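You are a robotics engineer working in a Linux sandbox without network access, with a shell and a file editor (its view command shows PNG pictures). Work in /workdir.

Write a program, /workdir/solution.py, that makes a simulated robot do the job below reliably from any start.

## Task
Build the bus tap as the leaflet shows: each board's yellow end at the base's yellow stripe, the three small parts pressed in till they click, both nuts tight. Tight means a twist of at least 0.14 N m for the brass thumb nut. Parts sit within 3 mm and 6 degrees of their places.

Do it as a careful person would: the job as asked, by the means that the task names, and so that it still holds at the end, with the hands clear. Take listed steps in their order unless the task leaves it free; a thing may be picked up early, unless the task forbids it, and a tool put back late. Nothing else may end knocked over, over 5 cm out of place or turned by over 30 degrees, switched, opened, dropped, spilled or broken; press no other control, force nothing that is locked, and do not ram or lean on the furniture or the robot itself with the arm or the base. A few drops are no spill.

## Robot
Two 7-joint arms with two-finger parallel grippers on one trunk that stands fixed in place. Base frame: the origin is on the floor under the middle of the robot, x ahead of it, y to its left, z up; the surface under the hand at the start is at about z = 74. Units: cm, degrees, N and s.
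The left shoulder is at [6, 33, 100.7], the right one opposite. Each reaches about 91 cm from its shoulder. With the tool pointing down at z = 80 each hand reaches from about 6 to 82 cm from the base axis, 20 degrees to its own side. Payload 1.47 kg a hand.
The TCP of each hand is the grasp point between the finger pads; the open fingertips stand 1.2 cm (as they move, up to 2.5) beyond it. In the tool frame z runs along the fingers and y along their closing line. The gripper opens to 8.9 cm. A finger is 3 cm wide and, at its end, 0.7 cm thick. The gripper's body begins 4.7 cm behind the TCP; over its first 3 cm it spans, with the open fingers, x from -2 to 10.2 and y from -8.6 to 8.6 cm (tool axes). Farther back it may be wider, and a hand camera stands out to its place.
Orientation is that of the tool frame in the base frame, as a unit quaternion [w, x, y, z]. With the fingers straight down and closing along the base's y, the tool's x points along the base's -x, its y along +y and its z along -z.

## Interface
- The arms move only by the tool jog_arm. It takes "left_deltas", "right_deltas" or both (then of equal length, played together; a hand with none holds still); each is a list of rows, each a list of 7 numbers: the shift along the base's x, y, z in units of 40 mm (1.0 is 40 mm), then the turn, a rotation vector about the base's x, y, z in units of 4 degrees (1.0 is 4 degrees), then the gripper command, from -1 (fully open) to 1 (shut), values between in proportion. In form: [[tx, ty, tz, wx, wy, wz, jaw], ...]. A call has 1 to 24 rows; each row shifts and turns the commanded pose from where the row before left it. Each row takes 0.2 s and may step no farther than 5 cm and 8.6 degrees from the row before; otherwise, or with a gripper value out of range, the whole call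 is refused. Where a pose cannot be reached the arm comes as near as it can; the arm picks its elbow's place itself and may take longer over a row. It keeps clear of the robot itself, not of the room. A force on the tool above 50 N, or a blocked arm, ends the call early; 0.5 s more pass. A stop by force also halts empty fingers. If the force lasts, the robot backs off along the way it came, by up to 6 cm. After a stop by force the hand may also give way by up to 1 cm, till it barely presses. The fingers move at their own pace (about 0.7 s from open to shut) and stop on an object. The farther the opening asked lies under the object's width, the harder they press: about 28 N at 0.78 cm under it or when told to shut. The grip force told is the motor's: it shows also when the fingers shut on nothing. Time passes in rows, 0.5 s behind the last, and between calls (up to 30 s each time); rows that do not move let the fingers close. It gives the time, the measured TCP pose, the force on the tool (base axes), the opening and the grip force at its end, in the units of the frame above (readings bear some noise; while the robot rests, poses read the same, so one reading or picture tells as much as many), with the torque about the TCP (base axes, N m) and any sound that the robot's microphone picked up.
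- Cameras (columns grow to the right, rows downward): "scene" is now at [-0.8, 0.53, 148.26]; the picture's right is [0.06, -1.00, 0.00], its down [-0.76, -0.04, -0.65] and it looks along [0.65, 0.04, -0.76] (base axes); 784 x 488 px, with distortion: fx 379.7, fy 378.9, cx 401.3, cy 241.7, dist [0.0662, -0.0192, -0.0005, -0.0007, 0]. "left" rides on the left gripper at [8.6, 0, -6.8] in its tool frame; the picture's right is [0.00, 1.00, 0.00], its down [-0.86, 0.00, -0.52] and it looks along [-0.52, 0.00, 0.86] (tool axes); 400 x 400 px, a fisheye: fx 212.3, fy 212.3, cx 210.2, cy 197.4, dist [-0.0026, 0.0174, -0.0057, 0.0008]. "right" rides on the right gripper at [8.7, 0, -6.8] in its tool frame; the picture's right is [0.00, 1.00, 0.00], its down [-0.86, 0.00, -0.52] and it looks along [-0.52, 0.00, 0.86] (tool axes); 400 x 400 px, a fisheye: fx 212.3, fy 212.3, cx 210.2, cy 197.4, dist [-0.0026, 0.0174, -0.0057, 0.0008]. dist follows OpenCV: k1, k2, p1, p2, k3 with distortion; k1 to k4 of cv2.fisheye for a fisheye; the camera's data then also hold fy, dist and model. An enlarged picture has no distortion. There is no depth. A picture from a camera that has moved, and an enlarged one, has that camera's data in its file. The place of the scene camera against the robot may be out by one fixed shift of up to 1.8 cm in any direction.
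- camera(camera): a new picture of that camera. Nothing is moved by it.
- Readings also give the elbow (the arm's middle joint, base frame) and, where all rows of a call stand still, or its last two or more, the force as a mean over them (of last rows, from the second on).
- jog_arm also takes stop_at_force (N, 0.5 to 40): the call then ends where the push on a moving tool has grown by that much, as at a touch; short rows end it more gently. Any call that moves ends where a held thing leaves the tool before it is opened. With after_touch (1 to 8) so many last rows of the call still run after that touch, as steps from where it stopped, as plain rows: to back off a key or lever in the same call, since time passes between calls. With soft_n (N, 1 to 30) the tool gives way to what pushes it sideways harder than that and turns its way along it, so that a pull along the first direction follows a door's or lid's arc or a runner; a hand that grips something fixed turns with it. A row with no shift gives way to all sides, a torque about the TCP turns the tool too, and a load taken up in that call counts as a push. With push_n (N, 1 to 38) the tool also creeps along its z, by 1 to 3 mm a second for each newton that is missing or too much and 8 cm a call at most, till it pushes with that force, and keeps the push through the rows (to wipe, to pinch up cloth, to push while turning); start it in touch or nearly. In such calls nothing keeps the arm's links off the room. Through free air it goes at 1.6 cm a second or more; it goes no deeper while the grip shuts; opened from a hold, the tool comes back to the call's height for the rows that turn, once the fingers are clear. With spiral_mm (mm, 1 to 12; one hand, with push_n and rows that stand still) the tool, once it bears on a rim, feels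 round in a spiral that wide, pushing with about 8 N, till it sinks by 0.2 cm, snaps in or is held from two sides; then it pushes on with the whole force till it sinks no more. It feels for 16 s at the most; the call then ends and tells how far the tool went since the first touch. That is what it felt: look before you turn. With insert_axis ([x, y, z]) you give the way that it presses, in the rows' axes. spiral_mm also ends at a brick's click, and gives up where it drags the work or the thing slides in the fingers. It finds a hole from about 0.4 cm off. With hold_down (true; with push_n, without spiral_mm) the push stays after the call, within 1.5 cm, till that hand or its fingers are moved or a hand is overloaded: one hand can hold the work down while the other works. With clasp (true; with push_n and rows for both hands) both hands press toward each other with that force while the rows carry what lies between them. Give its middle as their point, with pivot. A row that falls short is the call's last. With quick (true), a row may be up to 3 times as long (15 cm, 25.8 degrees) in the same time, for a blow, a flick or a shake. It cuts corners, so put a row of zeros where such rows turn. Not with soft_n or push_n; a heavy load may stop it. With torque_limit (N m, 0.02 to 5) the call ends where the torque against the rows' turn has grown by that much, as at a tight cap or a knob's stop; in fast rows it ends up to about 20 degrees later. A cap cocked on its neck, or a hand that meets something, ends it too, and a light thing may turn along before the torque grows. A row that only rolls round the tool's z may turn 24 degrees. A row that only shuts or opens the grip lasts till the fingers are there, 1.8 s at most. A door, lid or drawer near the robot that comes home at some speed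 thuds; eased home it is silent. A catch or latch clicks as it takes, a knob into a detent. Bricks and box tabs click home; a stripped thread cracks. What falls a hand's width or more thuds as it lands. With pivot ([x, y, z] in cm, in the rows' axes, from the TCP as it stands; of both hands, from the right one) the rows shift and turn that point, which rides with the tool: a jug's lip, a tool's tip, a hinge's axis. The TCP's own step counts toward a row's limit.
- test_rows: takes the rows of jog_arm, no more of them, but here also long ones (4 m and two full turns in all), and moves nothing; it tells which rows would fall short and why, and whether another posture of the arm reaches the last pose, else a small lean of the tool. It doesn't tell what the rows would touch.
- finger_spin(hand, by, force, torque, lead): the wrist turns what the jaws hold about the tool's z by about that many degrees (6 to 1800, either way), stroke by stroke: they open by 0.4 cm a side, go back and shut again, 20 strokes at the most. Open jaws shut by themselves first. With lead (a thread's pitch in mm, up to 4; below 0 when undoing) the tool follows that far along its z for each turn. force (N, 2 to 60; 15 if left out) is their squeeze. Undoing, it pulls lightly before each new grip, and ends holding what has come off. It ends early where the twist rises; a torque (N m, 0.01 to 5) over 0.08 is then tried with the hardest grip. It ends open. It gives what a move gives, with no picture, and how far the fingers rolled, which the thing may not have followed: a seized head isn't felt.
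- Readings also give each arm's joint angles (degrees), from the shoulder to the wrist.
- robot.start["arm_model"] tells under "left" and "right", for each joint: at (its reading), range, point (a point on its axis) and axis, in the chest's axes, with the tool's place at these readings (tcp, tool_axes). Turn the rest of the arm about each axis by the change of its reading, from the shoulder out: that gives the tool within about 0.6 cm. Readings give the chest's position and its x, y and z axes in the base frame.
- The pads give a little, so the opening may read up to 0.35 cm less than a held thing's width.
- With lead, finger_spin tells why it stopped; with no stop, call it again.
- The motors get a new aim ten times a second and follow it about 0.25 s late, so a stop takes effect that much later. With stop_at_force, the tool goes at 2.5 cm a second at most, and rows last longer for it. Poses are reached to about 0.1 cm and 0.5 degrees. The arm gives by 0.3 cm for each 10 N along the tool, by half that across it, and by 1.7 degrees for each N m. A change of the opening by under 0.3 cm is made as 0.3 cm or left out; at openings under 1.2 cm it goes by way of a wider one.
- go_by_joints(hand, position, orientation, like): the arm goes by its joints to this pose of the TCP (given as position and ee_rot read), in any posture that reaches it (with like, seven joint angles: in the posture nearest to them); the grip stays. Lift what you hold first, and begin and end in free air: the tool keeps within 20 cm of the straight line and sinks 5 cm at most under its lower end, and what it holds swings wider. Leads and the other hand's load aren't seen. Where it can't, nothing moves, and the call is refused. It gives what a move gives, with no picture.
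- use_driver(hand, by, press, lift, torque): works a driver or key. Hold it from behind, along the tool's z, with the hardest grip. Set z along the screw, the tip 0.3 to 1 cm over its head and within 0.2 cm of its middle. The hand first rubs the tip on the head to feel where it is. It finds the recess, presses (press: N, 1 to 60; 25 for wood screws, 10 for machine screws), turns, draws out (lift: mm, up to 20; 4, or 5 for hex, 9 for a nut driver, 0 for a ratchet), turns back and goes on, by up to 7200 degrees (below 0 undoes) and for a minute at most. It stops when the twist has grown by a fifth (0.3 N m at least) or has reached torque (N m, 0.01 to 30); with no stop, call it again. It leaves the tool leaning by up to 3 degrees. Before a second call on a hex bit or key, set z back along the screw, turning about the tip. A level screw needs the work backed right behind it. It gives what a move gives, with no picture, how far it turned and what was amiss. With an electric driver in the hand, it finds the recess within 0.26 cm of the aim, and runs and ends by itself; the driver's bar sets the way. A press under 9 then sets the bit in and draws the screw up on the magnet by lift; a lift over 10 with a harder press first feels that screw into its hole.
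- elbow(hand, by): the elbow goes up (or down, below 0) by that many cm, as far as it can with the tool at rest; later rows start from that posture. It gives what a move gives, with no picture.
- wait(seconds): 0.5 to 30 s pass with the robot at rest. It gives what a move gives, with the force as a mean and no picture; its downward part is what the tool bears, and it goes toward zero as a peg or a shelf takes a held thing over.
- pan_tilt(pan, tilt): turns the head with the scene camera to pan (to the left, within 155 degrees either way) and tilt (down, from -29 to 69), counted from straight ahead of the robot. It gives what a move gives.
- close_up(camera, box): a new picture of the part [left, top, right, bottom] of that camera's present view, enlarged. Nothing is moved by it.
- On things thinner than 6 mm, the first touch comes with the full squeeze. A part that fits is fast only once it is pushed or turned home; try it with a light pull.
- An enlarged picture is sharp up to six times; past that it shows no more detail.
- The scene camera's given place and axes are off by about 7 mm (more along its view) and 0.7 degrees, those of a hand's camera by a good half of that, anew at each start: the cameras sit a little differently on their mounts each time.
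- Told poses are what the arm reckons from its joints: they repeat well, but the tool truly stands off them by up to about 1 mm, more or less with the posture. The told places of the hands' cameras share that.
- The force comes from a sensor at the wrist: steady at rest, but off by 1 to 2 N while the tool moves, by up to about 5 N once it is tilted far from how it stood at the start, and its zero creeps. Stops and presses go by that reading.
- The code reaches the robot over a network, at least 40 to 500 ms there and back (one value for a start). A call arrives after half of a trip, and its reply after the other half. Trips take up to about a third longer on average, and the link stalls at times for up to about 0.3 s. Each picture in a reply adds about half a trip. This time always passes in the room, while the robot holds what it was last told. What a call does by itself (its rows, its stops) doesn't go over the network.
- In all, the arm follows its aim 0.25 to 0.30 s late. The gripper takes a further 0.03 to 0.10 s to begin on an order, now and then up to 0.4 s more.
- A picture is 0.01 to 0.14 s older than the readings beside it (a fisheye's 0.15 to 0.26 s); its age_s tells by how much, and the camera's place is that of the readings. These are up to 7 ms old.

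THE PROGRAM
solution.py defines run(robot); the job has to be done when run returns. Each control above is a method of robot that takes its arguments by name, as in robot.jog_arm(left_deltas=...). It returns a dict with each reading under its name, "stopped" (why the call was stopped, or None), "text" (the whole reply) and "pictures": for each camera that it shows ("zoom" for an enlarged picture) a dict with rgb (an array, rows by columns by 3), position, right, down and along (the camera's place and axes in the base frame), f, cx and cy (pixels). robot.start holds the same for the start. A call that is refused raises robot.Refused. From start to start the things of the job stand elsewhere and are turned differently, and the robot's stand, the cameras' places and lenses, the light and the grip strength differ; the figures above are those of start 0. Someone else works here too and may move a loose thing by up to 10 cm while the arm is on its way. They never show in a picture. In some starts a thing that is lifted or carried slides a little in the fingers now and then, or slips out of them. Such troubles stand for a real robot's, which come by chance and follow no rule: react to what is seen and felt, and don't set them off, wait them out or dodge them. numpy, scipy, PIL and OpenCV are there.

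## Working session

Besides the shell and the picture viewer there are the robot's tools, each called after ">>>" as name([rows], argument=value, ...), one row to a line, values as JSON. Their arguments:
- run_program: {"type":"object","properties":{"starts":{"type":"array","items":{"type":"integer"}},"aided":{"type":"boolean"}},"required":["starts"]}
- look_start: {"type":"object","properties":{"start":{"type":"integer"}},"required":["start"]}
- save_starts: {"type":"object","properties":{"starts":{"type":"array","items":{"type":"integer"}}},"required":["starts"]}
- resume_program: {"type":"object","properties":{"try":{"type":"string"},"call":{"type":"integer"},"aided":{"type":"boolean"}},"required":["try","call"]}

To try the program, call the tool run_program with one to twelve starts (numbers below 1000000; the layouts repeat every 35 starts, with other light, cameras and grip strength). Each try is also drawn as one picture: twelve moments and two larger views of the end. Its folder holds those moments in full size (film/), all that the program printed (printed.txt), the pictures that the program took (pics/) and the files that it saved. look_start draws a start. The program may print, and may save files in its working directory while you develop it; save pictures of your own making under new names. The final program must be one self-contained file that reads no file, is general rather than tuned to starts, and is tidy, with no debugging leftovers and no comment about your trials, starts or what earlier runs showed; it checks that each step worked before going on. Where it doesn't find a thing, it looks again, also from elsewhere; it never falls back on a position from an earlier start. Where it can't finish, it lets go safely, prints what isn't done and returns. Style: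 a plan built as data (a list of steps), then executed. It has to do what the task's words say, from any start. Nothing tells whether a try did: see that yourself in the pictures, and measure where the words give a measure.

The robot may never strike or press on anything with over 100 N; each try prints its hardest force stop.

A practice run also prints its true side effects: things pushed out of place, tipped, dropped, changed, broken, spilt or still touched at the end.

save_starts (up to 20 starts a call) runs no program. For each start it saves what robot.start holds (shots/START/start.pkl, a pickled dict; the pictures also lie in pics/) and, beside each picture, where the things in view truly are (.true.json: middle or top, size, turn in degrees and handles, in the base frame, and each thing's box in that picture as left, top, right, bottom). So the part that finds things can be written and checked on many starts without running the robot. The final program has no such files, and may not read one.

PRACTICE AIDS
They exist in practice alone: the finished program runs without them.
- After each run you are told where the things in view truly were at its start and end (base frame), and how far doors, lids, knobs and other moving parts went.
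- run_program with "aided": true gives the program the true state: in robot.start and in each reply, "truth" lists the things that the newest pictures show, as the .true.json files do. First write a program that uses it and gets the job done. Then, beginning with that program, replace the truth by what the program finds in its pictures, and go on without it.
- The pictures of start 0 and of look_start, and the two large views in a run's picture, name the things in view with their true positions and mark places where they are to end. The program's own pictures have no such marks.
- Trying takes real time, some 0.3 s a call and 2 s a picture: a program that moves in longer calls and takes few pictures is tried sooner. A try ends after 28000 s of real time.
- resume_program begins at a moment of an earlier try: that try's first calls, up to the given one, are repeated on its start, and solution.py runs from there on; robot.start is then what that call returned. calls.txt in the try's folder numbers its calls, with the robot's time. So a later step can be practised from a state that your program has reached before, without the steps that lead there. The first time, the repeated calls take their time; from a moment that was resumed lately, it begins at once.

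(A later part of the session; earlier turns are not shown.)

View /tmp/leaf.png

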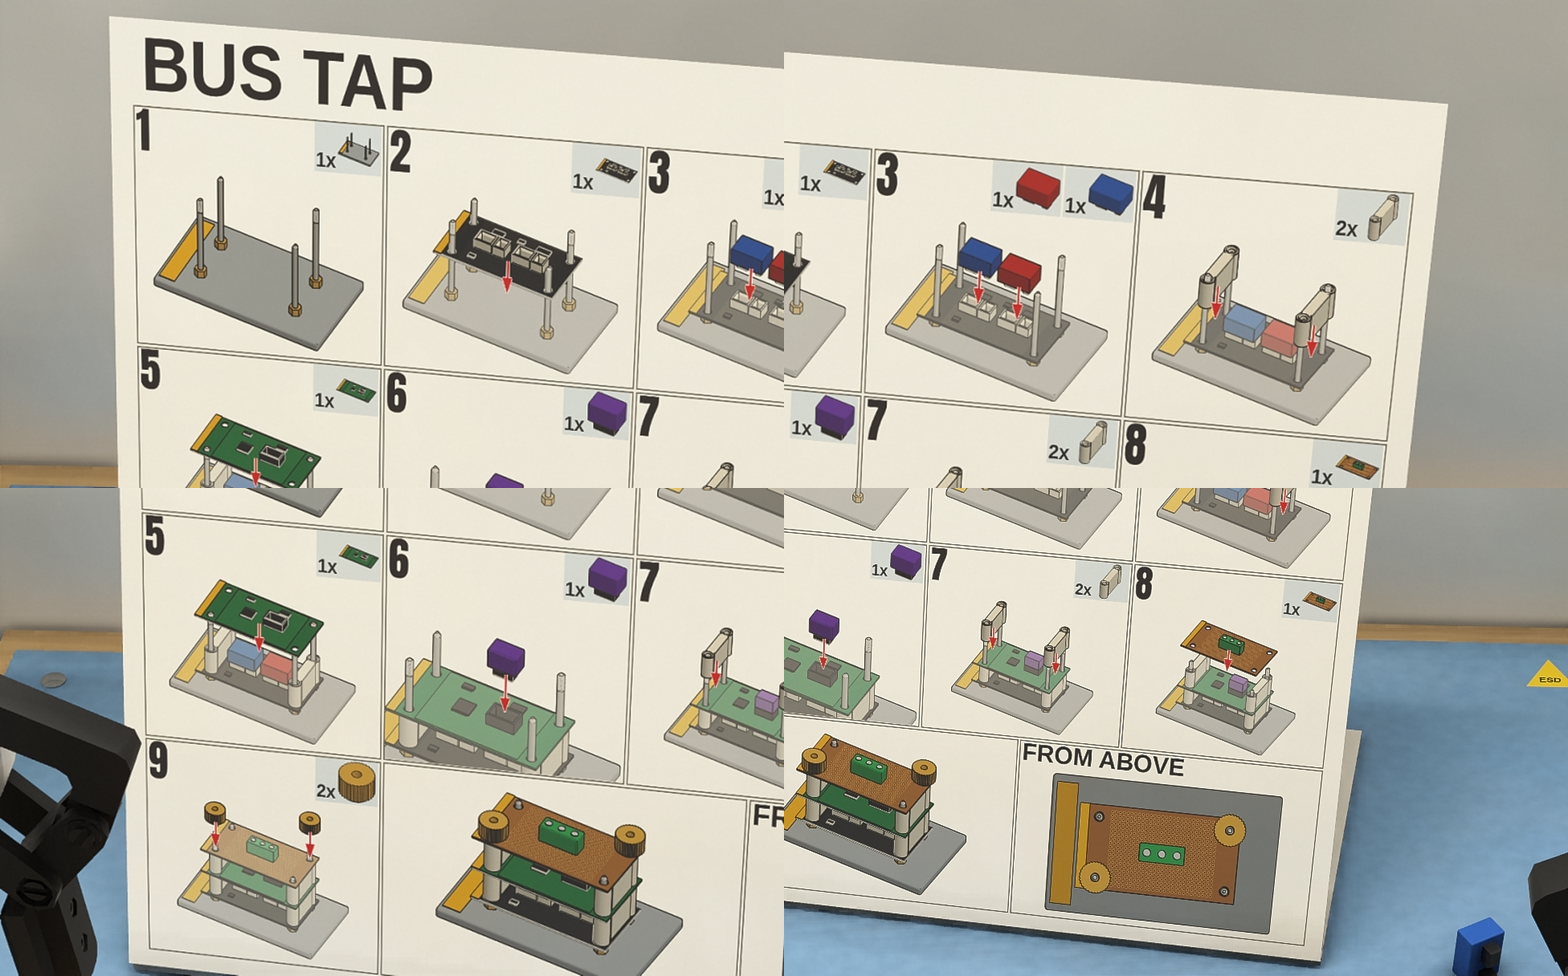

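View /tmp/parts.png

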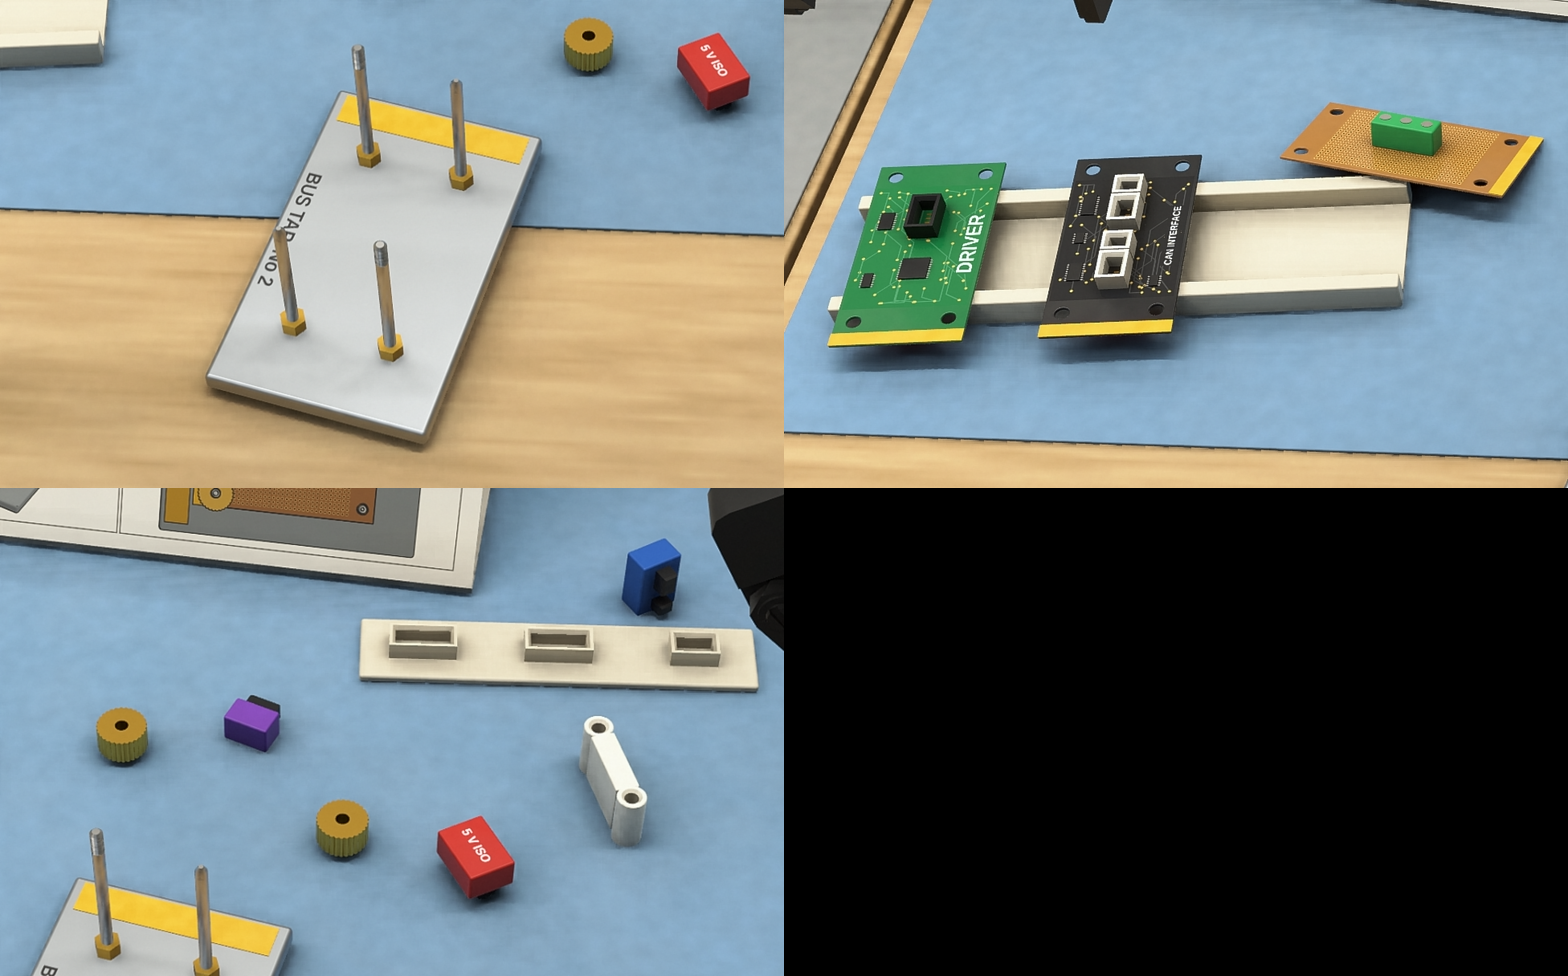

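```bash
cd /workdir; cat > /tmp/survey.py <<'EOF'
import json
from collections import defaultdict
rows=defaultdict(list)
for s in range(35):
    th={}
    for c in ['scene','left','right']:
        for t in json.load(open(f'shots/{s}/pics/000_{c}.true.json'))['things']:
            th[(t['name'],tuple(t['centre']))]=t
    for (n,c),t in th.items():
        rows[n].append((s,t))
for n,l in rows.items():
    print('==',n,len(l), l[0][1]['size'], set(k for _,t in l for k in t))
    if any(w in n for w in ['base','board','module','plug']) and 'bread' not in n and len(l)>20:
        print('; '.join(f"{s}:({t['centre'][0]:.0f},{t['centre'][1]:.0f},{t['centre'][2]:.1f}) y{t['yaw']:.0f} t{t['tilt']}" for s,t in l))
EOF
python3 /tmp/survey.py
```

```text
== bus tap base 35 [15.0, 9.0, 8.0] {'tilt', 'size', 'name', 'box', 'centre', 'foot_top_z', 'yaw'}
0:(54,9,78.1) y165 t1; 1:(54,-1,78.2) y-90 t0; 2:(58,9,78.2) y-100 t0; 3:(59,6,78.2) y40 t0; 4:(59,11,78.2) y-94 t0; 5:(59,15,78.2) y-88 t0; 6:(50,8,78.1) y172 t1; 7:(55,-0,78.2) y-90 t0; 8:(56,4,78.2) y5 t0; 9:(56,11,78.2) y-92 t0; 10:(55,10,78.2) y-90 t0; 11:(60,15,78.2) y-90 t0; 12:(55,-0,78.2) y-90 t0; 13:(59,-6,78.2) y-91 t0; 14:(62,14,78.2) y-122 t0; 15:(64,0,78.2) y-86 t0; 16:(40,-1,78.0) y-67 t0; 17:(54,-8,78.1) y170 t1; 18:(53,-4,78.2) y92 t0; 19:(57,-14,78.2) y178 t0; 20:(47,9,78.1) y-3 t1; 21:(56,-4,78.1) y-88 t2; 22:(51,-4,78.1) y3 t1; 23:(60,10,78.2) y-90 t0; 24:(50,-7,78.2) y-89 t0; 25:(55,10,78.2) y-90 t0; 26:(57,6,78.2) y128 t0; 27:(51,7,78.2) y-170 t0; 28:(60,5,78.2) y-90 t0; 29:(63,-4,78.2) y85 t0; 30:(54,16,78.2) y50 t0; 31:(58,3,78.2) y-87 t0; 32:(61,5,78.2) y-89 t0; 33:(50,4,78.1) y-6 t1; 34:(55,11,78.2) y98 t0
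== black interface board 35 [10.6, 5.6, 1.0] {'tilt', 'size', 'name', 'box', 'centre', 'foot_top_z', 'yaw'}
0:(66,34,76.1) y6 t0; 1:(57,25,76.1) y-1 t0; 2:(60,33,76.1) y1 t0; 3:(67,31,76.1) y-27 t0; 4:(59,33,76.1) y11 t0; 5:(64,38,76.1) y1 t0; 6:(62,29,76.1) y-32 t0; 7:(56,23,76.1) y9 t0; 8:(57,23,76.1) y-5 t0; 9:(59,34,76.1) y12 t0; 10:(53,33,76.1) y-4 t0; 11:(65,37,76.1) y-2 t0; 12:(54,23,76.1) y7 t0; 13:(58,17,76.1) y10 t0; 14:(67,38,76.1) y-10 t0; 15:(73,24,76.1) y25 t0; 16:(55,17,76.1) y-7 t0; 17:(60,24,76.1) y-3 t0; 18:(54,18,76.1) y-5 t0; 19:(66,22,76.1) y4 t0; 20:(63,28,76.1) y-19 t0; 21:(62,23,76.1) y-3 t0; 22:(56,23,76.1) y0 t0; 23:(65,32,76.1) y9 t0; 24:(58,18,76.1) y1 t0; 25:(55,32,76.1) y10 t0; 26:(62,29,76.1) y-1 t0; 27:(55,32,76.1) y-6 t0; 28:(61,28,76.1) y-4 t0; 29:(68,18,76.1) y12 t0; 30:(61,39,76.1) y3 t0; 31:(61,26,76.1) y3 t0; 32:(63,33,76.1) y5 t0; 33:(62,27,76.1) y-3 t0; 34:(57,34,76.1) y-1 t0
== green driver board 35 [10.6, 5.6, 1.0] {'tilt', 'size', 'name', 'box', 'centre', 'foot_top_z', 'yaw'}
0:(65,43,76.1) y6 t0; 1:(57,33,76.1) y-1 t0; 2:(60,42,76.1) y1 t0; 3:(71,39,76.1) y-27 t0; 4:(58,42,76.1) y11 t0; 5:(64,47,76.1) y1 t0; 6:(66,36,76.1) y-32 t0; 7:(55,32,76.1) y9 t0; 8:(58,32,76.1) y-5 t0; 9:(57,42,76.1) y12 t0; 10:(54,42,76.1) y-4 t0; 11:(65,46,76.1) y-2 t0; 12:(52,32,76.1) y7 t0; 13:(57,26,76.1) y10 t0; 14:(69,47,76.1) y-10 t0; 15:(69,32,76.1) y25 t0; 16:(56,26,76.1) y-7 t0; 17:(60,33,76.1) y-3 t0; 18:(55,27,76.1) y-5 t0; 19:(65,31,76.1) y4 t0; 20:(66,36,76.1) y-19 t0; 21:(63,32,76.1) y-3 t0; 22:(56,32,76.1) y0 t0; 23:(63,41,76.1) y9 t0; 24:(57,27,76.1) y1 t0; 25:(53,41,76.1) y10 t0; 26:(63,38,76.1) y-1 t0; 27:(56,40,76.1) y-6 t0; 28:(61,37,76.1) y-4 t0; 29:(66,27,76.1) y12 t0; 30:(60,48,76.1) y3 t0; 31:(60,34,76.1) y3 t0; 32:(62,42,76.1)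 y5 t0; 33:(62,36,76.1) y-3 t0; 34:(57,43,76.1) y-1 t0
== brown perfboard 35 [10.6, 5.6, 1.5] {'tilt', 'size', 'name', 'box', 'centre', 'foot_top_z', 'yaw'}
0:(73,23,75.7) y79 t17; 1:(47,15,74.9) y-172 t0; 2:(65,24,76.3) y35 t0; 3:(60,25,76.3) y142 t15; 4:(69,20,75.8) y-89 t8; 5:(65,30,76.3) y1 t0; 6:(67,10,76.1) y112 t13; 7:(52,13,75.8) y168 t9; 8:(70,18,75.6) y-86 t8; 9:(61,25,76.3) y12 t0; 10:(44,1,74.9) y-62 t2; 11:(49,22,74.9) y76 t2; 12:(55,15,76.3) y7 t0; 13:(70,8,74.9) y87 t0; 14:(65,30,76.3) y-10 t0; 15:(73,-16,75.8) y109 t17; 16:(58,-2,74.9) y21 t0; 17:(71,10,74.9) y-91 t0; 18:(66,5,75.7) y-95 t16; 19:(66,10,76.3) y164 t18; 20:(61,-4,75.7) y100 t8; 21:(65,11,76.3) y89 t0; 22:(47,15,74.9) y178 t0; 23:(51,22,74.9) y-173 t0; 24:(52,6,75.8) y-5 t9; 25:(67,24,75.9) y-106 t11; 26:(57,20,75.9) y-1 t10; 27:(56,24,76.3) y178 t0; 28:(57,19,76.3) y-36 t0; 29:(51,12,74.9) y-88 t0; 30:(68,25,75.7) y-105 t18; 31:(48,20,74.9) y-1 t2; 32:(49,26,74.9) y13 t1; 33:(62,18,76.3) y-3 t0; 34:(57,25,76.3) y-1 t0
== white spacer bar 140 [1.2, 5.1, 2.4] {'tilt', 'size', 'name', 'box', 'centre', 'foot_top_z', 'yaw'}
== blue transceiver module 35 [2.8, 2.0, 2.0] {'tilt', 'size', 'name', 'box', 'centre', 'foot_top_z', 'yaw'}
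0:(79,-12,75.6) y32 t90; 1:(57,-14,75.2) y178 t0; 2:(63,-7,75.2) y139 t0; 3:(71,12,75.2) y-48 t0; 4:(63,-6,75.2) y-121 t0; 5:(55,4,75.2) y-64 t0; 6:(72,-24,75.2) y91 t0; 7:(50,-11,75.2) y-160 t0; 8:(44,-5,75.0) y75 t0; 9:(49,-24,75.2) y-69 t0; 10:(51,-12,75.2) y77 t0; 11:(47,1,75.0) y-81 t0; 12:(63,7,75.2) y-168 t0; 13:(46,-2,75.0) y103 t0; 14:(62,-4,75.2) y-93 t0; 15:(46,-2,75.0) y91 t0; 16:(58,-15,75.2) y29 t0; 17:(65,-30,75.2) y-153 t0; 18:(58,-25,75.2) y-47 t0; 19:(51,5,75.2) y130 t10; 20:(77,-20,75.2) y-106 t0; 21:(56,-15,75.2) y83 t0; 22:(37,-13,75.0) y-179 t0; 23:(64,-14,75.2) y84 t0; 24:(58,-38,75.2) y71 t0; 25:(63,-16,75.4) y3 t13; 26:(71,12,75.2) y-10 t0; 27:(58,-13,75.2) y-169 t0; 28:(48,5,75.0) y172 t0; 29:(78,-32,75.2) y34 t0; 30:(70,-9,75.6) y-120 t5; 31:(50,-15,75.1) y35 t7; 32:(69,4,75.2) y-59 t0; 33:(46,-9,75.0) y113 t0; 34:(50,-6,75.2) y-57 t0
== red isolator module 35 [2.8, 2.0, 2.0] {'tilt', 'size', 'name', 'box', 'centre', 'foot_top_z', 'yaw'}
0:(63,-4,75.2) y-152 t0; 1:(42,-3,75.0) y-79 t0; 2:(58,-13,75.2) y-77 t0; 3:(62,-14,75.2) y-174 t0; 4:(72,-15,75.4) y-175 t14; 5:(63,1,75.2) y-49 t0; 6:(37,-16,75.0) y159 t0; 7:(78,-22,75.2) y154 t0; 8:(46,-22,75.0) y135 t0; 9:(70,-18,75.2) y-157 t0; 10:(62,-2,75.2) y155 t0; 11:(44,-6,75.0) y-12 t0; 12:(52,-12,75.2) y-99 t0; 13:(66,-29,75.6) y-146 t0; 14:(83,-12,75.2) y150 t0; 15:(57,-26,75.2) y109 t0; 16:(58,-24,75.2) y-46 t0; 17:(58,-28,75.2) y-72 t0; 18:(52,-22,75.2) y173 t0; 19:(70,-4,75.2) y-91 t0; 20:(45,-16,75.0) y95 t0; 21:(73,15,75.2) y-88 t0; 22:(59,-33,75.2) y95 t0; 23:(46,-1,75.0) y87 t0; 24:(78,-23,75.2) y-157 t0; 25:(44,-25,75.0) y115 t90; 26:(56,-11,75.2) y7 t0; 27:(65,28,75.2) y122 t0; 28:(73,12,75.2) y-144 t0; 29:(44,-33,75.0) y-29 t0; 30:(79,-10,75.2) y-120 t0; 31:(75,12,75.2) y-69 t0; 32:(56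,-7,75.2) y66 t0; 33:(53,14,75.2) y-90 t0; 34:(68,21,75.2) y151 t0
== purple resistor plug 35 [2.0, 1.3, 2.0] {'tilt', 'size', 'name', 'box', 'centre', 'foot_top_z', 'yaw'}
0:(71,5,74.8) y-115 t90; 1:(58,-21,74.8) y154 t90; 2:(81,-11,74.8) y10 t90; 3:(43,-0,74.6) y-59 t90; 4:(62,-23,74.8) y-84 t90; 5:(56,-18,74.8) y-93 t90; 6:(39,-3,74.6) y-161 t90; 7:(53,-31,74.7) y-151 t83; 8:(58,-19,74.8) y155 t90; 9:(38,12,74.6) y-161 t90; 10:(55,-20,74.8) y-173 t90; 11:(76,-7,74.8) y-115 t90; 12:(71,-12,74.8) y-180 t90; 13:(54,-36,74.8) y62 t90; 14:(74,12,74.8) y-134 t90; 15:(51,0,74.6) y64 t90; 16:(64,13,74.8) y-92 t90; 17:(57,-20,74.8) y-62 t90; 18:(44,1,74.6) y178 t90; 19:(56,3,74.8) y-13 t90; 20:(70,0,74.8) y10 t90; 21:(68,-6,74.8) y-81 t90; 22:(68,-20,75.2) y105 t110; 23:(57,-14,74.8) y-81 t90; 24:(40,-19,74.6) y-67 t90; 25:(48,-15,74.8) y-119 t90; 26:(42,-17,74.6) y50 t90; 27:(52,16,74.8) y5 t90; 28:(75,-19,74.8) y-40 t90; 29:(54,-9,74.8) y-97 t90; 30:(65,-18,74.8) y-61 t90; 31:(59,-13,74.8) y16 t90; 32:(39,-1,74.6) y-24 t90; 33:(60,-12,74.8) y118 t90; 34:(55,0,74.8) y-29 t90
== brass thumb nut 65 [2.1, 2.1, 1.4] {'tilt', 'size', 'name', 'box', 'centre', 'foot_top_z', 'yaw'}
== board rest 14 [24.4, 6.8, 1.4] {'tilt', 'size', 'name', 'box', 'centre', 'foot_top_z', 'yaw'}
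== new gear 2 [4.0, 4.0, 1.3] {'tilt', 'size', 'name', 'box', 'centre', 'foot_top_z', 'yaw'}
== leaflet 1 [42.0, 19.3, 26.5] {'tilt', 'size', 'name', 'box', 'centre', 'foot_top_z', 'yaw'}
== teal battery cell 91 [2.1, 2.1, 7.0] {'tilt', 'size', 'name', 'box', 'centre', 'foot_top_z', 'yaw'}
== module stand 2 [17.0, 3.6, 1.2] {'tilt', 'size', 'name', 'box', 'centre', 'foot_top_z', 'yaw'}
```

```bash
cd /workdir; cat > /tmp/survey2.py <<'EOF'
import json
from collections import defaultdict
for s in range(35):
    th={}
    for c in ['scene','left','right']:
        for t in json.load(open(f'shots/{s}/pics/000_{c}.true.json'))['things']:
            th[(t['name'],tuple(t['centre']))]=t
    print(s,' SP:',' '.join(f"({t['centre'][0]:.0f},{t['centre'][1]:.0f},{t['centre'][2]:.1f},y{t['yaw']:.0f},t{t['tilt']})" for (n,c),t in th.items() if 'spacer' in n),' NUT:',' '.join(f"({t['centre'][0]:.0f},{t['centre'][1]:.0f},{t['centre'][2]:.1f},t{t['tilt']})" for (n,c),t in th.items() if 'nut' in n))
EOF
python3 /tmp/survey2.py
python3 - <<'EOF'
import pickle, numpy as np
from PIL import Image, ImageDraw
for g in range(4):
    G=Image.new('RGB',(1568,1500))
    for i,s in enumerate(range(g*10,min(35,g*10+10))):
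        st=pickle.load(open(f'/workdir/shots/{s}/start.pkl','rb'))
        im=Image.fromarray(st['pictures']['scene']['rgb']).crop((130,130,660,333)).resize((784,300),Image.LANCZOS)
        ImageDraw.Draw(im).text((3,3),str(s),fill=(255,0,255),font_size=24)
        G.paste(im,(i%2*784,i//2*300))
    G.save(f'/tmp/all{g}.png')
EOF
```

```text
0  SP: (68,-10,75.4,y-73,t0) (72,-24,75.4,y-70,t0) (51,-24,75.2,y-59,t0) (80,-25,75.4,y-102,t0)  NUT: (65,1,74.9,t0) (70,10,74.9,t0)
1  SP: (71,-27,75.4,y-30,t0) (51,-21,75.4,y-44,t0) (52,-14,75.4,y43,t0) (36,-24,75.2,y36,t0)  NUT: (63,3,74.9,t0) (62,-5,74.9,t0)
2  SP: (52,24,75.4,y-80,t0) (43,10,75.2,y-5,t0) (40,-10,75.2,y48,t0) (72,-23,75.4,y103,t0)  NUT: (71,23,74.9,t0) (68,14,74.9,t0)
3  SP: (74,-21,75.3,y77,t9) (66,-7,75.4,y-161,t0) (47,-11,75.2,y-139,t0) (84,-19,75.4,y-158,t0)  NUT: (76,9,74.9,t0) (72,5,74.9,t0)
4  SP: (47,6,75.2,y-102,t0) (47,11,75.2,y163,t0) (56,-3,75.4,y70,t0) (46,-3,75.2,y-23,t0)  NUT: (71,10,74.9,t0)
5  SP: (46,9,75.2,y-40,t0) (80,-10,75.4,y66,t0) (71,-16,75.4,y42,t0) (58,-8,75.4,y-140,t0)  NUT: (68,20,74.9,t0) (74,24,74.9,t0)
6  SP: (53,-12,75.4,y92,t0) (71,-16,75.4,y103,t0) (44,-13,75.2,y-6,t0) (59,-6,75.4,y-16,t0)  NUT: (51,-2,74.9,t0)
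7  SP: (49,-25,75.4,y-31,t0) (44,-10,75.2,y142,t0) (42,-18,75.2,y-136,t0) (52,-17,75.4,y-78,t0)  NUT: (65,0,74.9,t0) (55,-11,74.9,t0)
8  SP: (70,-0,75.4,y86,t0) (62,-11,75.4,y-157,t0) (65,-26,75.4,y64,t0) (69,6,75.4,y-156,t0)  NUT: (72,12,74.9,t0) (60,-4,74.9,t0)
9  SP: (45,11,75.3,y79,t3) (56,-8,75.4,y-160,t0) (50,-5,75.4,y-81,t0) (66,-23,75.4,y91,t0)  NUT: (68,18,74.9,t0) (51,0,74.9,t0)
10  SP: (43,16,75.2,y-15,t0) (35,-16,75.2,y-9,t0) (73,-7,75.4,y159,t0) (56,-4,75.4,y164,t0)  NUT: (66,12,74.9,t0) (63,7,74.9,t0)
11  SP: (63,-9,75.4,y-136,t0) (59,0,75.4,y-89,t0) (56,-9,75.4,y170,t0) (73,13,75.4,y-138,t0)  NUT: (72,19,74.9,t0) (68,14,74.9,t0)
12  SP: (57,-12,75.4,y-170,t0) (49,-26,75.4,y-173,t0) (53,-19,75.4,y-114,t0) (42,1,75.2,y-174,t0)  NUT: (68,-2,74.9,t0) (72,4,74.9,t0)
13  SP: (49,-12,75.2,y-9,t0) (74,-12,75.4,y24,t0) (44,-25,75.2,y69,t0) (54,-30,75.4,y59,t0)  NUT: (71,-3,74.9,t0) (68,-13,74.9,t0)
14  SP: (77,31,75.4,y165,t0) (82,-4,75.4,y173,t0) (61,-10,75.4,y115,t0) (69,-7,75.4,y25,t0)  NUT: (77,23,74.9,t0) (74,18,74.9,t0)
15  SP: (65,-15,75.4,y170,t0) (52,-4,75.2,y-80,t0) (48,-31,75.2,y48,t0) (63,-23,75.4,y-121,t0)  NUT: (79,4,74.9,t0) (77,-6,74.9,t0)
16  SP: (53,-25,75.4,y-165,t0) (39,14,75.2,y-164,t0) (76,-24,75.4,y30,t0) (70,-12,75.4,y170,t0)  NUT: (66,1,74.9,t0) (63,-4,74.9,t0)
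17  SP: (57,-34,75.4,y88,t0) (64,-24,75.4,y-166,t0) (72,-32,74.8,y-89,t90) (79,-27,75.4,y174,t0)  NUT: (74,-2,74.9,t0) (56,4,74.9,t0)
18  SP: (36,-19,75.2,y-106,t0) (67,-34,75.4,y-49,t0) (50,-28,75.4,y-108,t0) (58,-34,75.4,y-135,t0)  NUT: (55,-16,74.9,t0)
19  SP: (41,-18,75.2,y73,t0) (60,-24,75.4,y95,t0) (62,2,75.4,y60,t0) (62,-28,75.4,y-52,t0)  NUT: (73,7,74.9,t0) (73,2,74.9,t0)
20  SP: (55,-15,75.4,y176,t0) (38,-22,75.2,y100,t0) (78,-28,75.4,y-57,t0) (62,-17,75.4,y-101,t0)  NUT: (60,2,74.9,t0) (73,11,74.9,t0)
21  SP: (89,-22,75.4,y159,t0) (68,-16,75.4,y3,t0) (70,2,75.4,y95,t0) (65,-23,75.4,y27,t0)  NUT: (74,9,74.9,t0) (75,-2,74.9,t0)
22  SP: (46,-30,75.4,y10,t0) (40,-2,75.2,y-22,t0) (48,-15,75.4,y-17,t0) (58,4,75.4,y-107,t0)  NUT: (66,4,74.9,t0) (56,-12,74.9,t0)
23  SP: (48,-6,75.2,y-4,t0) (60,-4,75.4,y-65,t0) (45,14,75.2,y42,t0) (52,10,75.4,y-10,t0)  NUT: (72,16,74.9,t0) (74,11,74.9,t0)
24  SP: (64,1,75.4,y70,t0) (39,-32,75.2,y52,t0) (53,-33,75.4,y-39,t0) (59,-14,75.4,y-44,t0)  NUT: (68,-9,74.9,t0) (63,-5,74.9,t0)
25  SP: (54,-7,75.4,y-62,t0) (78,-20,75.4,y-43,t0) (47,11,75.4,y-27,t0) (59,-20,75.4,y-2,t0)  NUT: (69,9,74.9,t0)
26  SP: (44,4,75.2,y-42,t0) (60,-16,75.4,y67,t0) (56,-22,75.4,y-96,t0) (67,-24,75.4,y110,t0)  NUT: (72,23,74.9,t0) (72,6,74.9,t0)
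27  SP: (38,-1,75.2,y81,t0) (70,-22,75.4,y72,t0) (80,-14,75.4,y75,t0) (44,-11,75.2,y-156,t0)  NUT: (64,6,74.9,t0) (62,14,74.9,t0)
28  SP: (65,-19,75.4,y6,t0) (55,-17,75.4,y44,t0) (63,-7,75.4,y160,t0) (50,-22,75.4,y-90,t4)  NUT: (68,12,74.9,t0) (72,6,74.9,t0)
29  SP: (47,-1,75.2,y178,t0) (56,-31,75.4,y17,t0) (42,-15,75.2,y-66,t0) (60,-21,75.4,y-48,t0)  NUT: (71,3,74.9,t0) (75,-7,74.9,t0)
30  SP: (70,12,75.4,y97,t0) (58,-9,75.4,y-20,t0) (58,1,75.4,y-128,t0) (52,-1,75.4,y-15,t0)  NUT: (70,16,74.9,t0)
31  SP: (77,-15,75.4,y-17,t0) (46,5,75.2,y26,t0) (54,-20,75.4,y-72,t0) (68,-26,75.4,y157,t0)  NUT: (68,19,74.9,t0) (67,9,74.9,t0)
32  SP: (47,12,75.2,y-110,t0) (61,-9,75.4,y-44,t0) (44,-4,75.2,y-22,t0) (54,-13,75.4,y-7,t0)  NUT: (66,17,74.9,t0) (71,14,74.9,t0)
33  SP: (74,11,75.4,y23,t0) (62,-2,75.4,y-51,t0) (76,-15,75.4,y154,t0) (58,-20,75.4,y164,t0)  NUT: (68,4,74.9,t0) (76,-2,74.9,t0)
34  SP: (73,-24,75.4,y-58,t0) (46,23,75.4,y-179,t0) (77,-15,75.4,y147,t0) (66,6,75.4,y66,t0)  NUT: (68,16,74.9,t0) (70,10,74.9,t0)
```

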